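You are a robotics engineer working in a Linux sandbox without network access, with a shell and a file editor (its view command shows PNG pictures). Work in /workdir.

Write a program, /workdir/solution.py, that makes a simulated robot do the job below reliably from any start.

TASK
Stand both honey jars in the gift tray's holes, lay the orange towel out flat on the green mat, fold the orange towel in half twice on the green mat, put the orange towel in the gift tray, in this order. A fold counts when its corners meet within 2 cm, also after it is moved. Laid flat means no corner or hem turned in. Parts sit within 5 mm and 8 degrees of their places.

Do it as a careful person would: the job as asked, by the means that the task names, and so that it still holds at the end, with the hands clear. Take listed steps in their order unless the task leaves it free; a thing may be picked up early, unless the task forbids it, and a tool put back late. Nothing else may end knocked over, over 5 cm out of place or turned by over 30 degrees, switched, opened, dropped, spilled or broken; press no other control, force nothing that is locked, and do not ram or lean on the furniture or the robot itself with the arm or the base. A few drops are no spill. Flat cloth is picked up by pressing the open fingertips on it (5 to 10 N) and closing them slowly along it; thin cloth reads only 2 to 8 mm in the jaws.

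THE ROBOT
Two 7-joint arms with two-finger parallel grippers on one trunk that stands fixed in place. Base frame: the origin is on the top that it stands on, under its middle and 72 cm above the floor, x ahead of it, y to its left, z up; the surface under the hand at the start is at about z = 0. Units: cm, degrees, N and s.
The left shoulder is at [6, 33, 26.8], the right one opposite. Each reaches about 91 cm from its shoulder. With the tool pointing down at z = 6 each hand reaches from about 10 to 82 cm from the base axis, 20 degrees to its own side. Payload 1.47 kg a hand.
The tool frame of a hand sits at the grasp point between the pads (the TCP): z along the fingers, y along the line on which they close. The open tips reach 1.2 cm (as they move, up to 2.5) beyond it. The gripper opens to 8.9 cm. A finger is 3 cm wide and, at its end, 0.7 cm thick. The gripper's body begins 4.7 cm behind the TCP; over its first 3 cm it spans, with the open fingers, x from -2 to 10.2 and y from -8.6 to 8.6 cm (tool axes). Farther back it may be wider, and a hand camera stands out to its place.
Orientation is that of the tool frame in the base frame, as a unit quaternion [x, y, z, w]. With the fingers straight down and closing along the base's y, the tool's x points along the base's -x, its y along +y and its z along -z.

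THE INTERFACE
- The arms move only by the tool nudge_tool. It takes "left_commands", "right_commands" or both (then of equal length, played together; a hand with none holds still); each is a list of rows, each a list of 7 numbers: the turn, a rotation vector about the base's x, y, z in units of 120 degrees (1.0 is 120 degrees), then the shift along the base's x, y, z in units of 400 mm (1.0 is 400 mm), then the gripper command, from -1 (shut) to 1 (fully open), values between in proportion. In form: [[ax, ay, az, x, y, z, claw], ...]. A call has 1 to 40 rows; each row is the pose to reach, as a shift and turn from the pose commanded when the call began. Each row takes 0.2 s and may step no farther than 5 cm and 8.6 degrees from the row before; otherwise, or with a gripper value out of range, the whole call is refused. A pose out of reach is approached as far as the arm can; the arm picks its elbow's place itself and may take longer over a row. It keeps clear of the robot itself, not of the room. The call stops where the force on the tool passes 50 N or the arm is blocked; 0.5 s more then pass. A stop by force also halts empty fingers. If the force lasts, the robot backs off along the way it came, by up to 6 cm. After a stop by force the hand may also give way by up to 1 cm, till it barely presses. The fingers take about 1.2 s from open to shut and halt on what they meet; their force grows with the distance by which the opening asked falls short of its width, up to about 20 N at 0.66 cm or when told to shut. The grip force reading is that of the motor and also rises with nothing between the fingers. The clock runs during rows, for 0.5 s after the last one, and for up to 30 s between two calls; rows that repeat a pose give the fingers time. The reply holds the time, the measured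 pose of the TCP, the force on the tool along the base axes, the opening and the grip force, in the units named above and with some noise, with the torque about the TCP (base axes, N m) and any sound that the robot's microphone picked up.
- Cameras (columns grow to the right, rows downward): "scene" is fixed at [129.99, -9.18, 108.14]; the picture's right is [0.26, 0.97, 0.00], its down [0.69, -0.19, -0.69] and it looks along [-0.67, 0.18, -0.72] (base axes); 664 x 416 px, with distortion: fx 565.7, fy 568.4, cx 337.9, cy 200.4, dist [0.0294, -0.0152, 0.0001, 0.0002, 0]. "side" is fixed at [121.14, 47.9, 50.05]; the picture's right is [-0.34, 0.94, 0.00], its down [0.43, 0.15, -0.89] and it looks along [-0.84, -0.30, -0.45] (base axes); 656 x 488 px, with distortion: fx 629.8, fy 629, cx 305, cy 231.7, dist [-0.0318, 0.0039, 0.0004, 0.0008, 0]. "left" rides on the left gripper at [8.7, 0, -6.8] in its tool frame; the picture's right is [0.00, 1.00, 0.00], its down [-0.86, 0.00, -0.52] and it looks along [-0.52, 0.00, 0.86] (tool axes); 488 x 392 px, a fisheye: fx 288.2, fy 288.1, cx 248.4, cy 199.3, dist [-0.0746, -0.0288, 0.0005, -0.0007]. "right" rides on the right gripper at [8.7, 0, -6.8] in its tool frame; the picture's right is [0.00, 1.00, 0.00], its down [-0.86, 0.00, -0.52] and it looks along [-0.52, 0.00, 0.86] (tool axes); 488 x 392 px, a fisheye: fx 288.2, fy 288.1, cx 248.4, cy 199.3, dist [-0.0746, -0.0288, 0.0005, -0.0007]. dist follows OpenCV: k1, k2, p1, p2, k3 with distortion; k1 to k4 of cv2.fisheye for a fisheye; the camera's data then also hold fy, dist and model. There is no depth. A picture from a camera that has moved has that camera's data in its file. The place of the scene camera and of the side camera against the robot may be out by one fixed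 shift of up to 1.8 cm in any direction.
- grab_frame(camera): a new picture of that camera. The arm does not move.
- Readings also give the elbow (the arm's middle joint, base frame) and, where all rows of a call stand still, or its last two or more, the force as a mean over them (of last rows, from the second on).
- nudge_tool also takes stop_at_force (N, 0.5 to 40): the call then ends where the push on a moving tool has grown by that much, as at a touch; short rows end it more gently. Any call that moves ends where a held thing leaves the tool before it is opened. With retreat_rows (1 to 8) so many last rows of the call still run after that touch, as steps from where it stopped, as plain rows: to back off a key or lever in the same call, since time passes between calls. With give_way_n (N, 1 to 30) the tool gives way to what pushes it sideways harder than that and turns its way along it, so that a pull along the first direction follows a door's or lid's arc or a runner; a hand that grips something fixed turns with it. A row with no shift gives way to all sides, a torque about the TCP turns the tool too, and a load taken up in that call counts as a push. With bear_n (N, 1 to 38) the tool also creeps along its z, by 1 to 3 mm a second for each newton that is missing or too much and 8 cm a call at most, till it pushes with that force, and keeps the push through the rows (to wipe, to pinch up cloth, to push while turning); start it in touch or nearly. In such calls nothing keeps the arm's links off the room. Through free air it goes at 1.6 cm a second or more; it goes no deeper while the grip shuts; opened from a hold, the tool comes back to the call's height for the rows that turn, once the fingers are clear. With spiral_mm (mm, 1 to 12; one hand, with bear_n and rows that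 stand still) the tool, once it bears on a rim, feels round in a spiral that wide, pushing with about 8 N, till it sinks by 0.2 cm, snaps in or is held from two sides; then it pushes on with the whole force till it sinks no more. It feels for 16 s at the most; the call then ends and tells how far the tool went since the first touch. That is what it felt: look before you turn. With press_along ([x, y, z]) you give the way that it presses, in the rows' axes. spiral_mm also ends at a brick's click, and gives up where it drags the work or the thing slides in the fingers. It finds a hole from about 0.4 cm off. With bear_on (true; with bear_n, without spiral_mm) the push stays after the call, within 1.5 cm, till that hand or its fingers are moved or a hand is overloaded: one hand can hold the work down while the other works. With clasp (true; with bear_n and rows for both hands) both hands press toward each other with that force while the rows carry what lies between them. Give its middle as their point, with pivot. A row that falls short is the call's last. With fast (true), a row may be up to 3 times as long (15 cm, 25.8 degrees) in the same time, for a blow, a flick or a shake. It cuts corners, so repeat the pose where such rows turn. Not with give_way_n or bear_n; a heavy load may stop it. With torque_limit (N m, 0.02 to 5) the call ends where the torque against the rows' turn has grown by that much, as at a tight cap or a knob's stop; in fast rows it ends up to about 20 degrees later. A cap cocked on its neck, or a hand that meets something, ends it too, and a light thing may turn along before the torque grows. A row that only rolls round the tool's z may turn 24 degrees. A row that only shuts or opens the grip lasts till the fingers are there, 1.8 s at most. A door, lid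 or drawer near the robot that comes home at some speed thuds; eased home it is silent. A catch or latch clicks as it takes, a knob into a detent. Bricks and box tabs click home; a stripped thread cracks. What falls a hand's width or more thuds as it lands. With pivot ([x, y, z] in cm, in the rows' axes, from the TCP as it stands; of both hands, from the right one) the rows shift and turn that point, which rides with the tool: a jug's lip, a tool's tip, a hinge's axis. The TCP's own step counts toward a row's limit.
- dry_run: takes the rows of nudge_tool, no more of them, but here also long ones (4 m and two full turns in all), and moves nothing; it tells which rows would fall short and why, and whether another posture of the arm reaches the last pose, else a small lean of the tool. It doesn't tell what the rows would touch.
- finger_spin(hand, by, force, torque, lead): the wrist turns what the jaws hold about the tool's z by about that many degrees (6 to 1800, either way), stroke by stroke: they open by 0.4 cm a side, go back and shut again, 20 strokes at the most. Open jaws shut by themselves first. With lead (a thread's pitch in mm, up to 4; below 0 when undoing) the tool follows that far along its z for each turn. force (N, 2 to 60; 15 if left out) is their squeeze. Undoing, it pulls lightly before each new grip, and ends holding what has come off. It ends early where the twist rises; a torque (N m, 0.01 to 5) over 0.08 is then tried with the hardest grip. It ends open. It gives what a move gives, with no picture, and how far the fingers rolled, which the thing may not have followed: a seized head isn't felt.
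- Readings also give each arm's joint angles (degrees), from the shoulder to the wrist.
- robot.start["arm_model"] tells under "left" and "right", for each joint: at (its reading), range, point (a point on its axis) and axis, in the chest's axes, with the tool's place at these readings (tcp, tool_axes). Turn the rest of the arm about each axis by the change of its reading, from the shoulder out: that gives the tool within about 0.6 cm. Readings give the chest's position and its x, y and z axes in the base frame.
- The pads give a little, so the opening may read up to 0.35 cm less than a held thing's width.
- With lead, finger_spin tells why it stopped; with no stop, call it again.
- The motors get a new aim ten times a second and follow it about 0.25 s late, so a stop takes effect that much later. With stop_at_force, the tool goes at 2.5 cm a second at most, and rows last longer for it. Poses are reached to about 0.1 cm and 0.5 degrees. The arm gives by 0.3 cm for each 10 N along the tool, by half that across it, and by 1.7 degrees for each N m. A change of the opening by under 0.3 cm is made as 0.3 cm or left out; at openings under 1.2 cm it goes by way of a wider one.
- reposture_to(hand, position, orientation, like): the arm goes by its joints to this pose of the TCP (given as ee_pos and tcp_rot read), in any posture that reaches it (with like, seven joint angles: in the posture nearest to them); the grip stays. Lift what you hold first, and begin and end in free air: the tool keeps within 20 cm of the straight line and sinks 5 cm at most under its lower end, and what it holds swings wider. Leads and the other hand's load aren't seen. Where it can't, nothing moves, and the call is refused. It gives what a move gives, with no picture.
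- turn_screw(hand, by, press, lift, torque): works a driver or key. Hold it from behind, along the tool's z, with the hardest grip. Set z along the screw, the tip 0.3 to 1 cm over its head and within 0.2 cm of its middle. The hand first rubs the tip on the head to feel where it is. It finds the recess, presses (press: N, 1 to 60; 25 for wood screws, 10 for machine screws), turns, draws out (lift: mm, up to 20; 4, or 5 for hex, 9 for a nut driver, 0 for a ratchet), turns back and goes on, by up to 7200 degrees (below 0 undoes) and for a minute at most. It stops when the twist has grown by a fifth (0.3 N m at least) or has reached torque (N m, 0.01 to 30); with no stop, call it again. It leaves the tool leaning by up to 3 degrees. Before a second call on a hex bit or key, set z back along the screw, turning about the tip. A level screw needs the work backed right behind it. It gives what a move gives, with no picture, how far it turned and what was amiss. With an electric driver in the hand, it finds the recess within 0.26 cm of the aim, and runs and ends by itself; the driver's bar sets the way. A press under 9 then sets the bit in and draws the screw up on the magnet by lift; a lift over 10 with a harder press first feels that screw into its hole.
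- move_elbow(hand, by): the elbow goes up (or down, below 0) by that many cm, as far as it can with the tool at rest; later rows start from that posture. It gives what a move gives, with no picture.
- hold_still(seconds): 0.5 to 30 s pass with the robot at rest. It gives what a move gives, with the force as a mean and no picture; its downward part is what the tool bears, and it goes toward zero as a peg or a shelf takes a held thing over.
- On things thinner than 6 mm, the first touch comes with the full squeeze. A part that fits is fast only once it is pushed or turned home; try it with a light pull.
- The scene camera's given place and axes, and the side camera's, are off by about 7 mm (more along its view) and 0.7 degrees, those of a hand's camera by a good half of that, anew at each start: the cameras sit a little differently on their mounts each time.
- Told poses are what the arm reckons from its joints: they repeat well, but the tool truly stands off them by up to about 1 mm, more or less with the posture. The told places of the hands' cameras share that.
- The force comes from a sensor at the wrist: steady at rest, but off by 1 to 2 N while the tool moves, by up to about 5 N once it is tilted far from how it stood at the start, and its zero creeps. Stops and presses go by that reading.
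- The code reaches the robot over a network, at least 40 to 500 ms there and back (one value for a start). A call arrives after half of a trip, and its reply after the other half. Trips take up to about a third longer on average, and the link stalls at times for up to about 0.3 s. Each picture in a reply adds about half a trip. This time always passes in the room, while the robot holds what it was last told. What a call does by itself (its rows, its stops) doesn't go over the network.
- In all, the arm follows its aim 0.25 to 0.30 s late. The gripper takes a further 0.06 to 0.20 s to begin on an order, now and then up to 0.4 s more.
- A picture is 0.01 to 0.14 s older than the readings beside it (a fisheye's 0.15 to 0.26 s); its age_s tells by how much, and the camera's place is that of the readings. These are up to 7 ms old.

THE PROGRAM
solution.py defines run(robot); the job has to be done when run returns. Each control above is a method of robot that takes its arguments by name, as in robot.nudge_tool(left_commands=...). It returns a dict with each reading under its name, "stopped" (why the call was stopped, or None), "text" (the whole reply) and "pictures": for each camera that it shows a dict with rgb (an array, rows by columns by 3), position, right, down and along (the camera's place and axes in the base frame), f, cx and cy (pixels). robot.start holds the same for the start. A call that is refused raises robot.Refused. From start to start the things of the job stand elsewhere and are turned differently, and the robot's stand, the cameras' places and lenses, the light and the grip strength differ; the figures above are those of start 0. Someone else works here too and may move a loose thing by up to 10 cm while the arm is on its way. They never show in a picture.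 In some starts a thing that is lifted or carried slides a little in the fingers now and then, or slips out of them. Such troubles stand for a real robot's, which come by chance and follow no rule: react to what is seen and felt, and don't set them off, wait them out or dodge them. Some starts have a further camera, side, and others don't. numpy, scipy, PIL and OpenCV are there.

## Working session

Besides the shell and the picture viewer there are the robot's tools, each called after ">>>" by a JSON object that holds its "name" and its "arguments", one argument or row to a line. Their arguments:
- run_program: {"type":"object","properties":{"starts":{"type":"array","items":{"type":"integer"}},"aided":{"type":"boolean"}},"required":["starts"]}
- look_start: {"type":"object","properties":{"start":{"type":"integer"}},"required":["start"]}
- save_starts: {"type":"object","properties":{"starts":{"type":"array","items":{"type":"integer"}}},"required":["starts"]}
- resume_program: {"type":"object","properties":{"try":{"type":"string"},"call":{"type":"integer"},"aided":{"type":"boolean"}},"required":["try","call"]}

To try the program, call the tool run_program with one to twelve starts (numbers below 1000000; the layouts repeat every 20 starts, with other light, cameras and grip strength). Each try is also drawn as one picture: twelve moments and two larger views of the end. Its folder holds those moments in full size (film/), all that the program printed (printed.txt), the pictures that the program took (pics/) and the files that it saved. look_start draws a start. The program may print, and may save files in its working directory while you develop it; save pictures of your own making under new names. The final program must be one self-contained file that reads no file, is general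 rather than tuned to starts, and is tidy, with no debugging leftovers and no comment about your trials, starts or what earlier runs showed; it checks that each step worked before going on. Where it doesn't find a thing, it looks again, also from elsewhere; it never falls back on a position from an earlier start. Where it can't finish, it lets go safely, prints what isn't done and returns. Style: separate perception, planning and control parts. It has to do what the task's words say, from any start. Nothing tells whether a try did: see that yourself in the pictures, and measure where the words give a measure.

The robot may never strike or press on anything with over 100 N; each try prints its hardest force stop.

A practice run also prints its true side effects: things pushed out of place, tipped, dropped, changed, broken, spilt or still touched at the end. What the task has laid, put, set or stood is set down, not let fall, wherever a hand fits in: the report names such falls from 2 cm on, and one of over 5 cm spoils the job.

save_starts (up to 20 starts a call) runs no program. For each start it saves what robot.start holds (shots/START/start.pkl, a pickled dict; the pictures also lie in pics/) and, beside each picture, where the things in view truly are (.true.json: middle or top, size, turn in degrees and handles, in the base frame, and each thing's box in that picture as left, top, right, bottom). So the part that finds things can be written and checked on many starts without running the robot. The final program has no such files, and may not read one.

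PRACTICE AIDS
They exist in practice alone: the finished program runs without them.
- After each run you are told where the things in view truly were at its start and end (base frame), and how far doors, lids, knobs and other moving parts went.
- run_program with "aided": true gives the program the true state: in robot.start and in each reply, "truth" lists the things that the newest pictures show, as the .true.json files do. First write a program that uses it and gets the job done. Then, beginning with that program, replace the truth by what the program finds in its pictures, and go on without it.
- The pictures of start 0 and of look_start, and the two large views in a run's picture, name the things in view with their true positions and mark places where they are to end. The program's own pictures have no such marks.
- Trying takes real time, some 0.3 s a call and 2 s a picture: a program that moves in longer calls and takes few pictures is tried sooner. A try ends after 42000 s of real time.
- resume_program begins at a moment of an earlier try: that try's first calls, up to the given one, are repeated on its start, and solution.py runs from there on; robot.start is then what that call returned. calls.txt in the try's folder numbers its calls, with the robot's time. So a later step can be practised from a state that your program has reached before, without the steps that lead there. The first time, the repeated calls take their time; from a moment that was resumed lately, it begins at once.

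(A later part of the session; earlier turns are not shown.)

```bash
cd /workdir && wc -l src/*.py && cat src/a_head.py src/b_perception.py
```

```text
   58 src/a_head.py
  483 src/b_perception.py
  285 src/c_planning.py
  252 src/d_control.py
  514 src/e_job.py
 1592 total
"""Stand the honey jars in the gift tray, spread the towel on the mat, fold it twice and put it in the tray.

Lengths are in cm, angles in degrees, forces in N, all in the robot's base frame.
"""
from contextlib import suppress
from dataclasses import dataclass, replace
from itertools import product

import cv2
import numpy as np
from scipy.optimize import differential_evolution, least_squares
from scipy.spatial.transform import Rotation

cv2.setNumThreads(1)

HANDS = ('left', 'right')
SHOULDER = {'left': np.array([6., 33.]), 'right': np.array([6., -33.])}
FEET, FOOT_RADIUS = (*SHOULDER.values(), np.zeros(2)), 6.3
CAMERA_IN_TOOL = (8.7, 0., -6.8)
WRIST_TO_TOOL, FULL_GAP = 25.8, 8.9

MAT_SIZE = 46., 51.
JAR_RADIUS, JAR_HEIGHT, LID_RADIUS = 2.6, 7.6, 2.52
JAR_GRIP, JAR_GAP = 6.3, 7.
TRAY_SIZE, TRAY_RIM, TRAY_FLOOR = np.array([36., 21.8]), 3.6, .5
HOLES, HOLE_RADIUS, HOLE_RIM = ((-14.2, -7.), (-14.2, 7.)), 2.78, 2.5
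COMPARTMENT, COMPARTMENT_SIZE = (3.5, 0.), np.array([27.5, 20.4])
TOWEL_LENGTH, TOWEL_WIDTH = 43., 31.5
TOWEL_SIZE = np.array([TOWEL_WIDTH, TOWEL_LENGTH])
PACKET_SIZE = np.array([TOWEL_LENGTH, TOWEL_WIDTH]) / 2
STRIPE_PITCH, BEST_SKEW = 4.85, .9
ONE_LAYER = .125
ATTEMPTS = 16


class Setback(Exception):
    """A step did not come out as planned."""


def unit(v):
    return np.asarray(v, float) / (np.linalg.norm(v, axis=-1, keepdims=True) + 1e-9)


def heading(angle):
    return np.array([np.cos(np.radians(angle)), np.sin(np.radians(angle))])


def bearing(v):
    return float(np.degrees(np.arctan2(v[1], v[0])))


def normal(v):
    return np.array([-v[1], v[0]])


def nearest_turn(angle, wanted, period=180.):
    """The angle, changed by whole periods, that comes closest to the wanted one."""
    return angle + period * round((wanted - angle) / period)


# --------------------------------------------------------------- perception

@dataclass
class Rectangle:
    """A rectangle on the table; one of cloth may be out of square by its skew."""
    middle: np.ndarray
    turn: float
    size: np.ndarray
    skew: float = 0.

    def axes(self):
        return np.array([heading(self.turn), heading(self.turn + 90 + self.skew)])

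    def local(self, xy):
        return (xy - self.middle) @ np.linalg.inv(self.axes())

    def place(self, x, y):
        return self.middle + np.array([x, y]) @ self.axes()

    def outside(self, xy):
        """How far points lie beyond the nearest side; below zero inside."""
        return (np.abs(self.local(xy)) - self.size / 2).max(-1)

    def corners(self):
        return np.array([self.place(*(self.size / 2 * s)) for s in ((-1, -1), (1, -1), (1, 1), (-1, 1))])

    def has_size(self, size, tolerance):
        return np.abs(self.size - size).max() < tolerance

    def crosswise(self):
        """The same rectangle with its own x where its y was."""
        return Rectangle(self.middle, self.turn + 90. + self.skew, self.size[::-1], -self.skew)

    @staticmethod
    def around(points):
        middle, size, turn = cv2.minAreaRect(np.float32(points))
        upright = nearest_turn(turn, 0., 90.)
        return Rectangle(np.array(middle), upright, np.array(size[::-1] if round((upright - turn) / 90) % 2 else size))


class View:
    """A picture of a hand's fisheye camera, taken with open fingers; mount corrects the camera's told place."""

    def __init__(self, picture, mount=np.zeros(6)):
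        self.picture = picture
        told = np.array([picture['right'], picture['down'], picture['along']], float)
        self.origin = np.array(picture['position'], float) + mount[:3] @ told
        self.axes = Rotation.from_rotvec(mount[3:], degrees=True).as_matrix() @ told
        self.focus = np.array([picture['f'], picture['fy']])
        self.centre = np.array([picture['cx'], picture['cy']])

    def bend(self, angle):
        return angle * np.polyval([*self.picture['dist'][3::-1], 1.], angle ** 2)

    def pixels(self, points):
        d = (points - self.origin) @ self.axes.T
        off = np.linalg.norm(d[..., :2], axis=-1, keepdims=True) + 1e-9
        return self.centre + self.focus * d[..., :2] / off * self.bend(np.minimum(np.arctan2(off, d[..., 2:]), 1.2))

    def on_level(self, pixels, z=0.):
        d = (pixels - self.centre) / self.focus
        off = np.linalg.norm(d, axis=-1, keepdims=True) + 1e-9
        angles = np.linspace(0, 1.2, 240)
        rays = np.concatenate([d / off * np.tan(np.interp(off, self.bend(angles), angles)), np.ones_like(off)], -1)
        rays = rays @ self.axes
        return self.origin[:2] + rays[..., :2] * (z - self.origin[2]) / np.minimum(rays[..., 2:], -1e-3)

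    def shows(self, pixels):
        """Whether the pixels lie in the picture and clear of the hand's own fingers and body."""
        across, down = np.moveaxis(pixels - self.centre, -1, 0)
        framed = ((pixels > 2) & (pixels < np.array(self.picture['rgb'].shape[1::-1]) - 3)).all(-1)
        return framed & (np.hypot(across, down) < 245) & (down < 142) & ((down < 36) | (np.abs(across) < 72))


class Plan:
    """A view redrawn as seen from straight above, true to scale for what lies at the height z."""

    def __init__(self, view, middle, reach, z=0., cell=.15):
        steps = np.arange(-reach, reach, cell)
        self.cell, self.z, self.first = cell, z, np.asarray(middle) - reach
        self.xy = np.stack(np.meshgrid(steps, steps), -1) + middle
        pixels = view.pixels(np.dstack([self.xy, np.full(self.xy.shape[:2], z)]))
        self.seen = view.shows(pixels)
        self.rgb = cv2.remap(np.float32(view.picture['rgb']), np.float32(pixels), None, cv2.INTER_LINEAR)

    def disc(self, width):
        return cv2.getStructuringElement(cv2.MORPH_ELLIPSE, (int(width / self.cell) | 1,) * 2)

    def morph(self, mask, how, width):
        return cv2.morphologyEx(np.uint8(mask), how, self.disc(width)) > 0

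    def blur(self, image, width):
        return cv2.GaussianBlur(np.float32(image), (0, 0), width / self.cell)

    def outline(self, mask):
        return self.first + self.cell * largest_outline(mask)


def largest_outline(mask):
    outlines = cv2.findContours(np.uint8(mask), cv2.RETR_EXTERNAL, cv2.CHAIN_APPROX_NONE)[0]
    return max(outlines, key=cv2.contourArea)[:, 0].astype(float) if outlines else np.zeros((0, 2))


def is_green(rgb, white=1.03):
    """white is the ratio of green to red that white things have in this light."""
    red, green, blue = np.moveaxis(np.float32(rgb), -1, 0)
    return (green > 1.2 * white * red + 3) & (green > 1.02 * blue + 2)


def warmth(rgb):
    """Near 0 for white and grey, about 0.25 for pale wood, over 0.5 for orange and gold."""
    return (rgb[..., 0] - rgb[..., 2]) / (rgb[..., 0] + rgb[..., 2] + 10.)


def is_orange(rgb):
    return (warmth(rgb) > .38) & (rgb[..., 0] > 1.25 * rgb[..., 1])


def snap_to_edge(rgb, pixels):
    """Moves pixels near an edge of the mat's green to the steepest place of that edge."""
    red = cv2.GaussianBlur(np.float32(rgb[..., 0]), (0, 0), .9)
    slope = np.dstack([cv2.Sobel(red, cv2.CV_32F, 1, 0), cv2.Sobel(red, cv2.CV_32F, 0, 1)])
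    offsets = np.linspace(-2.5, 2.5, 11)
    for _ in range(2):
        across = cv2.remap(slope, np.float32(pixels[None]), None, cv2.INTER_LINEAR)[0]
        across /= np.linalg.norm(across, axis=1, keepdims=True) + 1e-6
        samples = cv2.remap(slope, np.float32(pixels + offsets[:, None, None] * across), None, cv2.INTER_LINEAR)
        weight = np.maximum((samples * across).sum(-1), 0) ** 3 + 1e-6
        pixels = pixels + (offsets @ weight / weight.sum(0))[:, None] * across
    return pixels


def mat_edge(view):
    """Pixels on the outline of the green area."""
    pixels = largest_outline(is_green(cv2.GaussianBlur(view.picture['rgb'], (0, 0), .8)))[::4]
    pixels = pixels[view.shows(pixels)]
    return snap_to_edge(view.picture['rgb'], pixels) if len(pixels) else pixels


def mat_points(view):
    return view.on_level(mat_edge(view))


def rough_mat(view):
    points = mat_points(view)
    return Rectangle.around(points) if len(points) > 60 else None


def fit_mat(pictures, mat):
    """Fits the mat's sides and the cameras' mounts to one another; pictures is a list of (hand, picture)."""
    edges = [mat_edge(View(picture)) for _, picture in pictures]

    def unpack(p):
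        return Rectangle(p[:2], p[2], p[3:5]), dict(zip(HANDS, p[5:].reshape(2, 6)))

    def misfit(p):
        sides, mounts = unpack(p)
        return [sides.outside(View(picture, mounts[hand]).on_level(edge))
                for (hand, picture), edge in zip(pictures, edges)]

    p = np.r_[mat.middle, mat.turn, mat.size, np.zeros(12)]
    size = np.sort(MAT_SIZE)[np.argsort(mat.size)]
    for slack in (3., 1., .5, .25):
        p = least_squares(lambda q: np.r_[slack * np.tanh(np.concatenate(misfit(q)) / slack), 6. * (q[3:5] - size), 1.5 * q[5:]],
                          p, max_nfev=12).x
    return unpack(p)


def find_brink(view, mat):
    """The x at which the table ends, beyond the mat."""
    first = mat.middle[0] + mat.size[0] / 2 + .7
    plan = Plan(view, (first + 6., mat.middle[1]), 6., cell=.1)
    steps = np.linalg.norm(np.diff(np.median(plan.blur(plan.rgb, .2), axis=0), axis=0), axis=1)
    return first + plan.cell * (steps.argmax() + .5)


def edge_directions(plan):
    """For each cell twice the direction of its edge, as a complex number of size 1 where the edge is clear."""
    shades = np.log(plan.blur(plan.rgb, plan.cell) + 8)
    slope = cv2.Sobel(shades, cv2.CV_32F, 1, 0) + 1j * cv2.Sobel(shades, cv2.CV_32F, 0, 1)
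    edges = (slope ** 2).sum(-1)
    return edges / (np.abs(edges) + .05) * plan.seen


def ring(radius, middle=(0., 0.)):
    """A drawing of a circle: its points and their normals as complex numbers."""
    spokes = np.exp(2j * np.pi * np.arange(0, 1, .01 / radius))
    return complex(*middle) + radius * spokes, spokes


def frame(size, middle=(0., 0.)):
    corners = Rectangle(np.array(middle), 0., np.array(size)).corners() @ [1, 1j]
    sides = [np.linspace(a, b, int(8 * abs(b - a))) for a, b in zip(corners, np.roll(corners, -1))]
    return np.concatenate(sides), np.concatenate([np.full(len(s), 1j * np.exp(1j * np.angle(s[1] - s[0]))) for s in sides])


def match(plan, edges, points, normals):
    """How well a drawing fits the edges at each cell, from -1 to 1."""
    half = int(np.abs(np.r_[points.real, points.imag]).max() / plan.cell) + 4
    stencil = np.zeros((2 * half + 1,) * 2, complex)
    cells = np.int32(np.round([points.imag / plan.cell, points.real / plan.cell])) + half
    np.add.at(stencil, tuple(cells), normals ** 2 / len(points))
    return sum(cv2.filter2D(np.float32(part(edges)), -1, plan.blur(part(stencil), .9 * plan.cell),
                            borderType=cv2.BORDER_CONSTANT) for part in (np.real, np.imag))


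def best_fit(plan, fit, step):
    """The highest score that fit(turn) gives to any cell, with its place and turn."""
    def best_of(turns):
        scores = ((fit(turn), turn) for turn in turns)
        score, turn = max(scores, key=lambda pair: pair[0].max())
        return score.max(), plan.xy[np.unravel_index(score.argmax(), score.shape)], turn

    return best_of(best_of(range(-180, 180, step))[2] + step * np.linspace(-.6, .6, 11))


def circles(plan, radius, least):
    """Middles of round edges of about that radius and how clear they are, the clearest first."""
    edges = edge_directions(plan)
    score = np.max([match(plan, edges, *ring(radius + more)) for more in (-.12, 0., .12)], axis=0)
    peaks = np.argwhere((score > least) & (score >= cv2.dilate(score, plan.disc(4 * radius))))
    found = []
    for row, column in sorted(peaks, key=lambda peak: -score[tuple(peak)]):
        top = np.s_[max(row - 3, 0):row + 4, max(column - 3, 0):column + 4]
        weight = np.maximum(score[top] - .85 * score[row, column], 0)
        found.append((np.tensordot(weight, plan.xy[top], 2) / weight.sum(), score[row, column]))
    return found


def find_tray(view):
    """The tray by its rim and its holes, which lie at its own minus x end; None if it isn't seen well."""
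    plan = Plan(view, view.origin[:2], 45., TRAY_RIM - .3, .35)
    edges = edge_directions(plan)
    parts = [frame(TRAY_SIZE)] + [ring(HOLE_RADIUS, hole) for hole in HOLES]
    points, normals = (np.concatenate(part) for part in zip(*parts))

    def fit(turn):
        spin = np.exp(1j * np.radians(turn))
        return match(plan, edges, points * spin, normals * spin)

    score, middle, turn = best_fit(plan, fit, 4)
    tray = Rectangle(middle, turn, TRAY_SIZE)
    wooden = np.mean(warmth(plan.rgb[plan.seen & (tray.outside(plan.xy) < 0)]) > .03) > .7
    return tray if score > .5 and wooden else None


def find_compartment(view, rough):
    """The tray's compartment by the edges of its floor and of its rim, from close above."""
    spin, score = np.exp(1j * np.radians(rough.turn)), 0.
    for z, wall in ((TRAY_FLOOR, 0.), (TRAY_RIM, 0.), (TRAY_RIM, .8)):
        plan = Plan(view, rough.middle, 20., z)
        score += match(plan, edge_directions(plan), *(part * spin for part in frame(COMPARTMENT_SIZE + 2 * wall))) / 3
    if score.max() < .45:
        raise Setback('the tray is not where it was')
    return replace(rough, middle=plan.xy[np.unravel_index(score.argmax(), score.shape)])


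def find_hole(view, near):
    found = circles(Plan(view, near, 5., HOLE_RIM, .1), HOLE_RADIUS, .52)
    return next((hole for hole, _ in found if np.linalg.norm(hole - near) < 1.2), None)


def find_lids(view, near, reach, z=JAR_HEIGHT):
    """Middles of golden lids at the height z. One that is pale with glare has to be the clearer in outline."""
    plan = Plan(view, near, reach, z, .1 if reach < 16 else .15)
    lids = []
    for middle, clarity in circles(plan, LID_RADIUS, .42):
        red, green, blue = plan.blur(plan.rgb, .15)[np.linalg.norm(plan.xy - middle, axis=-1) < .8 * LID_RADIUS].T + 1
        yellowness, redness = np.median(green / blue), np.median(red / green)
        if (yellowness > 1.08 and .85 < redness < 1.38 and np.std(red / green) < .11
                and clarity > np.interp(yellowness / redness ** 1.5, [1., 1.2, 1.65], [.78, .66, .42])):
            lids.append(middle)
    return lids


def find_standing_jars(views, near, reach):
    """Where all the views agree that a lid is at the height of a standing jar's."""
    lids = (find_lids(view, near, reach + 3., JAR_HEIGHT + TRAY_FLOOR / 2) for view in views)
    return [np.mean(same, axis=0) for same in product(*lids) if np.ptp(same, axis=0).max() < .9]


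def honey_and_gold(plan):
    """How much each cell looks like honey and like a lid, from 0 to 1."""
    warm, red = plan.seen * warmth(plan.rgb), plan.rgb[..., 0] + 1.
    yellow = np.interp(plan.rgb[..., 1] / red, [.68, .84], [0., 1.])
    bright = np.interp(red / np.percentile(red, 80), [.4, .6], [0., 1.])
    return np.interp(warm, [.42, .66], [0., 1.]) * (1 - yellow) * bright, np.interp(warm, [.25, .47], [0., 1.]) * yellow


def jar_drawing(lid_first):
    """Starts and ends of strokes along a jar's edges, spots on its honey and spots on its lid.

    z is the jar's axis and x faces the viewer, who sees either its lid or its base.
    """
    def circle(angles, heights, radius):
        return np.array([[*(radius * heading(angle)), z] for angle in angles for z in heights])

    def edges(by):
        front, whole = np.arange(-85, 90, 17) + 10 * by, np.arange(0, 360, 12) + 10 * by
        return np.r_[circle(whole if lid_first else front, [3.8], LID_RADIUS), circle(front, [2.6], LID_RADIUS),
                     circle(front, [1.8], 2.35), circle(front if lid_first else whole, [-3.5], 2.35),
                     circle((-85, 85), np.linspace(-3.2, 1.5, 12) + by, 2.4)]

    face, flank = np.arange(0, 360, 45), np.linspace(-60, 60, 8)
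    honey = circle(flank, [-2.], 2.4) if lid_first else circle(face, [-3.5], 1.6)
    lid = circle(face, [3.8], 1.6) if lid_first else circle(flank, [3.4], LID_RADIUS)
    return edges(-.1), edges(.1), np.r_[honey, circle(flank, (-3., 0.), 2.4)], np.r_[lid, circle(flank, [3.2], LID_RADIUS)]


def fit_jar(views, near, reach, standing):
    """The middle of a jar that rests any way up near that place, and its axis toward the lid; or None."""
    plans = [Plan(view, near, reach + 10., 4.5, .14) for view in views]
    cues = [plan.blur(np.dstack([edges.real, edges.imag, *honey_and_gold(plan)]), .2)
            for plan, edges in zip(plans, map(edge_directions, plans))]
    drawings = np.array([np.concatenate(jar_drawing(lid_first)) for lid_first in (False, True)])
    parts = np.cumsum([len(part) for part in jar_drawing(True)])[:-1]

    def score(view, plan, cue, middle, axis):
        sight = view.origin - middle
        side, points = unit(np.cross(axis, sight)), drawings[np.int8((sight * axis).sum(1) > 0)]
        rays = points @ np.stack([np.cross(side, axis), side, axis], 1) - sight[:, None]
        xy = view.origin[:2] + rays[..., :2] * (plan.z - view.origin[2]) / rays[..., 2:]
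        seen = cv2.remap(cue, np.float32((xy - plan.first) / plan.cell), None, cv2.INTER_LINEAR)
        starts, ends, honey, lid = np.split(np.dstack([seen, xy]), parts, 1)
        edges = -(starts[..., :2] @ [1, 1j] * (unit((ends - starts)[..., 4:]) @ [1, -1j]) ** 2).real
        return edges.mean(1) + .7 * np.sqrt(honey[..., 2].mean(1) * lid[..., 3].mean(1))

    def misfit(p):
        middle, axis = p[:3].T, unit(p[3:].T)
        taken = sum(np.linalg.norm(middle[:, :2] - jar, axis=1) < 4.5 for jar in standing)
        sunk = JAR_HEIGHT / 2 * np.abs(axis[:, 2]) + JAR_RADIUS * np.hypot(*axis[:, :2].T) > middle[:, 2] + .7
        return taken + sunk - np.mean([score(*each, middle, axis) for each in zip(views, plans, cues)], axis=0)

    bounds = [*zip(near - reach, near + reach), (2.2, 7.8), (-1., 1.), (-1., 1.), (-1., 1.)]
    best = min((differential_evolution(misfit, bounds, maxiter=70, popsize=40, seed=seed, polish=False,
                                       updating='deferred', vectorized=True) for seed in range(len(views))),
               key=lambda fit: fit.fun)
    return (best.x[:3], unit(best.x[3:])) if best.fun < -.65 else None


def find_stray_jars(view, standing):
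    """Roughly where jars seem to rest, any way up, apart from the standing ones."""
    plan = Plan(view, view.origin[:2], 36., JAR_HEIGHT / 2, .25)
    density = plan.blur(sum(honey_and_gold(plan)), 1.5)
    for jar in standing:
        density[np.linalg.norm(plan.xy - view.on_level(view.pixels(np.r_[jar, JAR_GRIP]), plan.z), axis=-1) < 4.5] = 0.
    peaks = (density > .2) & (density >= cv2.dilate(density, plan.disc(7.)))
    fits = (fit_jar([view], near, 3., standing) for near in plan.xy[peaks][np.argsort(-density[peaks])][:4])
    return [fit[0][:2] for fit in fits if fit]


def find_heap(view, mat, tray):
    """The place where orange stripes lie thickest on the table, or None."""
    plan = Plan(view, view.origin[:2], 45., 2., .25)
    warm = warmth(plan.blur(plan.rgb, .2))
    pale_or_green = (warm < .22) & (plan.rgb.max(-1) > 45) & plan.seen
    table = plan.morph(plan.morph(pale_or_green, cv2.MORPH_OPEN, .8), cv2.MORPH_CLOSE, 5.)
    stripes = is_orange(plan.rgb) & table & plan.seen & (tray.outside(plan.xy) > 2.5) & (mat.outside(plan.xy) < 30)
    density = plan.blur(stripes, 3.)
    return plan.xy[np.unravel_index(density.argmax(), density.shape)] if density.max() > .08 else None


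def clear_of_robot(xy):
    return np.min([np.linalg.norm(xy - foot, axis=-1) for foot in FEET], axis=0) - FOOT_RADIUS


def stripe_bearing(view, xy):
    """The bearing of the towel's stripes round that place, from -90 to 90; they run along its long hems."""
    return np.degrees(np.angle(-edge_directions(Plan(view, xy, 3.5, 1.)).sum())) / 2


class Silhouette:
    """The outline of the towel, from the cells of a plan that it covers; edge is the part that is seen sharply."""

    def __init__(self, plan, cloth, sharp):
        cells = largest_outline(cloth).astype(int)
        self.outline = plan.first + plan.cell * cells
        self.inside, self.warmth = plan.xy[cloth], warmth(plan.rgb[cloth])
        self.edge = self.outline[sharp[cells[:, 1], cells[:, 0]]]
        if len(self.edge) < 80:
            raise Setback('the towel is not where it should be')

    def tip(self, direction):
        """The point that sticks out farthest in that direction, and the way from it into the cloth."""
        tip = self.outline[np.argmax(self.outline @ direction)]
        return tip, unit(self.inside[np.linalg.norm(self.inside - tip, axis=1) < 4.5].mean(0) - tip)

    def rectangle(self, size):
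        """The rectangle of about that size that fits the edge best."""
        rough = Rectangle.around(self.outline)

        def unpack(p):
            return Rectangle(p[:2], p[2], p[3:5], p[5])

        def misfit(p):
            return np.r_[unpack(p).outside(self.edge), .7 * (p[3:5] - size), .1 * p[5]]

        return unpack(least_squares(misfit, np.r_[rough.middle, rough.turn, rough.size, 0.], loss='soft_l1', f_scale=.2).x)

    def disregard(self, xy, reach):
        self.edge = self.edge[np.linalg.norm(self.edge - xy, axis=1) > reach]

    def missing(self, corner):
        return np.linalg.norm(self.outline - corner, axis=1).min()

    def flaw(self, sheet):
        """How far the towel's edge strays from the rectangle at most."""
        return np.abs(sheet.outside(self.edge)).max()

    def sides(self, sheet, end):
        """How far the towel reaches to the right and to the left of the sheet's middle line, at its end -1 or 1."""
        x, y = sheet.local(self.edge).T
        y = y[np.abs(x - end * (sheet.size[0] / 2 - 2.5)) < 3.]
        return np.array([-y.min(initial=0.), y.max(initial=0.)])

    def stripe_phase(self, xy, inward):
        """Where the top layer's stripes lie, going inward from that point of a long hem, as a complex number."""
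        depth, along = ((self.inside - xy) @ np.c_[inward, normal(inward)]).T
        window = (np.abs(depth - STRIPE_PITCH) < STRIPE_PITCH / 2) & (np.abs(along) < 1.2)
        if not window.any():
            raise Setback('the towel is out of shape')
        return (self.warmth[window] - self.warmth[window].mean()) @ np.exp(2j * np.pi * depth[window] / STRIPE_PITCH)

    def shortfall(self, packet, end, hem_phase):
        """How far a packet's top or bottom layer ends short of its open side, at its end -1 or 1.

        The top layer shows it by its stripes. The bottom one is as long as what the top one leaves of the width.
        """
        sides = self.sides(packet, end)
        phase = self.stripe_phase(packet.place(end * (packet.size[0] / 2 - 2.), -sides[0]), packet.axes()[1])
        top = (np.angle(phase / hem_phase, deg=True) / 360 * STRIPE_PITCH + 1.) % STRIPE_PITCH - 1.
        return top, 2 * sides.sum() - top - TOWEL_WIDTH


def towel_on_mat(view, mat, brink, z=.3):
    """The towel's silhouette: on the mat what isn't green, beside it what is striped."""
    plan = Plan(view, mat.middle, 32., z)
    rgb = plan.blur(plan.rgb, .12)
    clear = plan.seen & (clear_of_robot(plan.xy) > .8) & (plan.xy[..., 0] > SHOULDER['left'][0] + 2.)
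    field = clear & (mat.outside(plan.xy) < -.5)
    beside = clear & ~field & (plan.xy < [brink - .5, mat.middle[1] + 20.]).all(-1) & (plan.xy[..., 0] > 15.)
    red, green, _ = np.r_[rgb[field & ~is_green(rgb) & ~is_orange(rgb)], np.ones((1, 3))].T
    cloth = plan.morph(field & ~is_green(rgb, np.median(green / (red + .01))), cv2.MORPH_OPEN, .7)
    cloth &= plan.morph(plan.morph(cloth, cv2.MORPH_OPEN, 1.7), cv2.MORPH_DILATE, 3.5)
    stripes = plan.morph(beside & is_orange(rgb), cv2.MORPH_OPEN, .4)
    cloth |= beside & plan.morph(cloth | stripes, cv2.MORPH_CLOSE, 8.)
    towel = Silhouette(plan, cloth, plan.morph(field, cv2.MORPH_ERODE, .5))
    pixels = view.pixels(np.c_[towel.edge, np.full(len(towel.edge), z)])
    towel.edge = view.on_level(snap_to_edge(view.picture['rgb'], pixels), z)
    return towel


def towel_in_tray(view, compartment):
    """The towel's silhouette: what is paler or redder than the tray's wooden floor."""
    plan = Plan(view, compartment.middle, 19., TRAY_FLOOR + .6)
    shade = np.log(plan.blur(plan.rgb, .12) + 5.) @ [1., -1., 0.]
    floor = plan.seen & (compartment.outside(plan.xy) < -.2)
    white, orange = np.percentile(shade[floor], [10, 95])
    share = (shade - white) / max(orange - white, .2)
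    wood = np.median(np.r_[share[floor & (np.abs(share - .4) < .25)], .35])
    cloth = plan.morph(floor & (share < .4 * wood), cv2.MORPH_OPEN, .6)
    cloth |= floor & plan.morph(cloth, cv2.MORPH_DILATE, 7.) & (share > .52 + .48 * wood)
    return Silhouette(plan, plan.morph(plan.morph(cloth, cv2.MORPH_CLOSE, 1.8), cv2.MORPH_OPEN, .9), floor)


def is_even(sides):
    """Whether a doubled sheet, lifted a little by its middle line, has drawn in all its layers alike at both ends."""
    return np.abs(np.diff(sides)).max() < 1.5 and np.all(np.max(sides, axis=1) < TOWEL_WIDTH / 2 - np.array([.75, 2.15]))


def hems_meet(cloth, folded):
    """Whether the layers of a towel folded once cover one another: else it is longer, or wider at its open end."""
    length = max(cloth.sides(folded.crosswise(), end).sum() for end in (-1, 1))
    return (cloth.flaw(folded) < 1.3 and folded.has_size((TOWEL_LENGTH / 2, TOWEL_WIDTH), 1.)
            and 2 * length < TOWEL_LENGTH + 1.5 and cloth.sides(folded, 1).sum() < TOWEL_WIDTH + 1.6)


def parting(cloth, packet, hem_phase):
    """About how far apart a packet's corners lie: a layer may end short of the open side, and stick out of the outline."""
    shortfall = np.max([cloth.shortfall(packet, end, hem_phase) for end in (-1, 1)])
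    return np.hypot(shortfall, 1.5 * cloth.flaw(packet))
```

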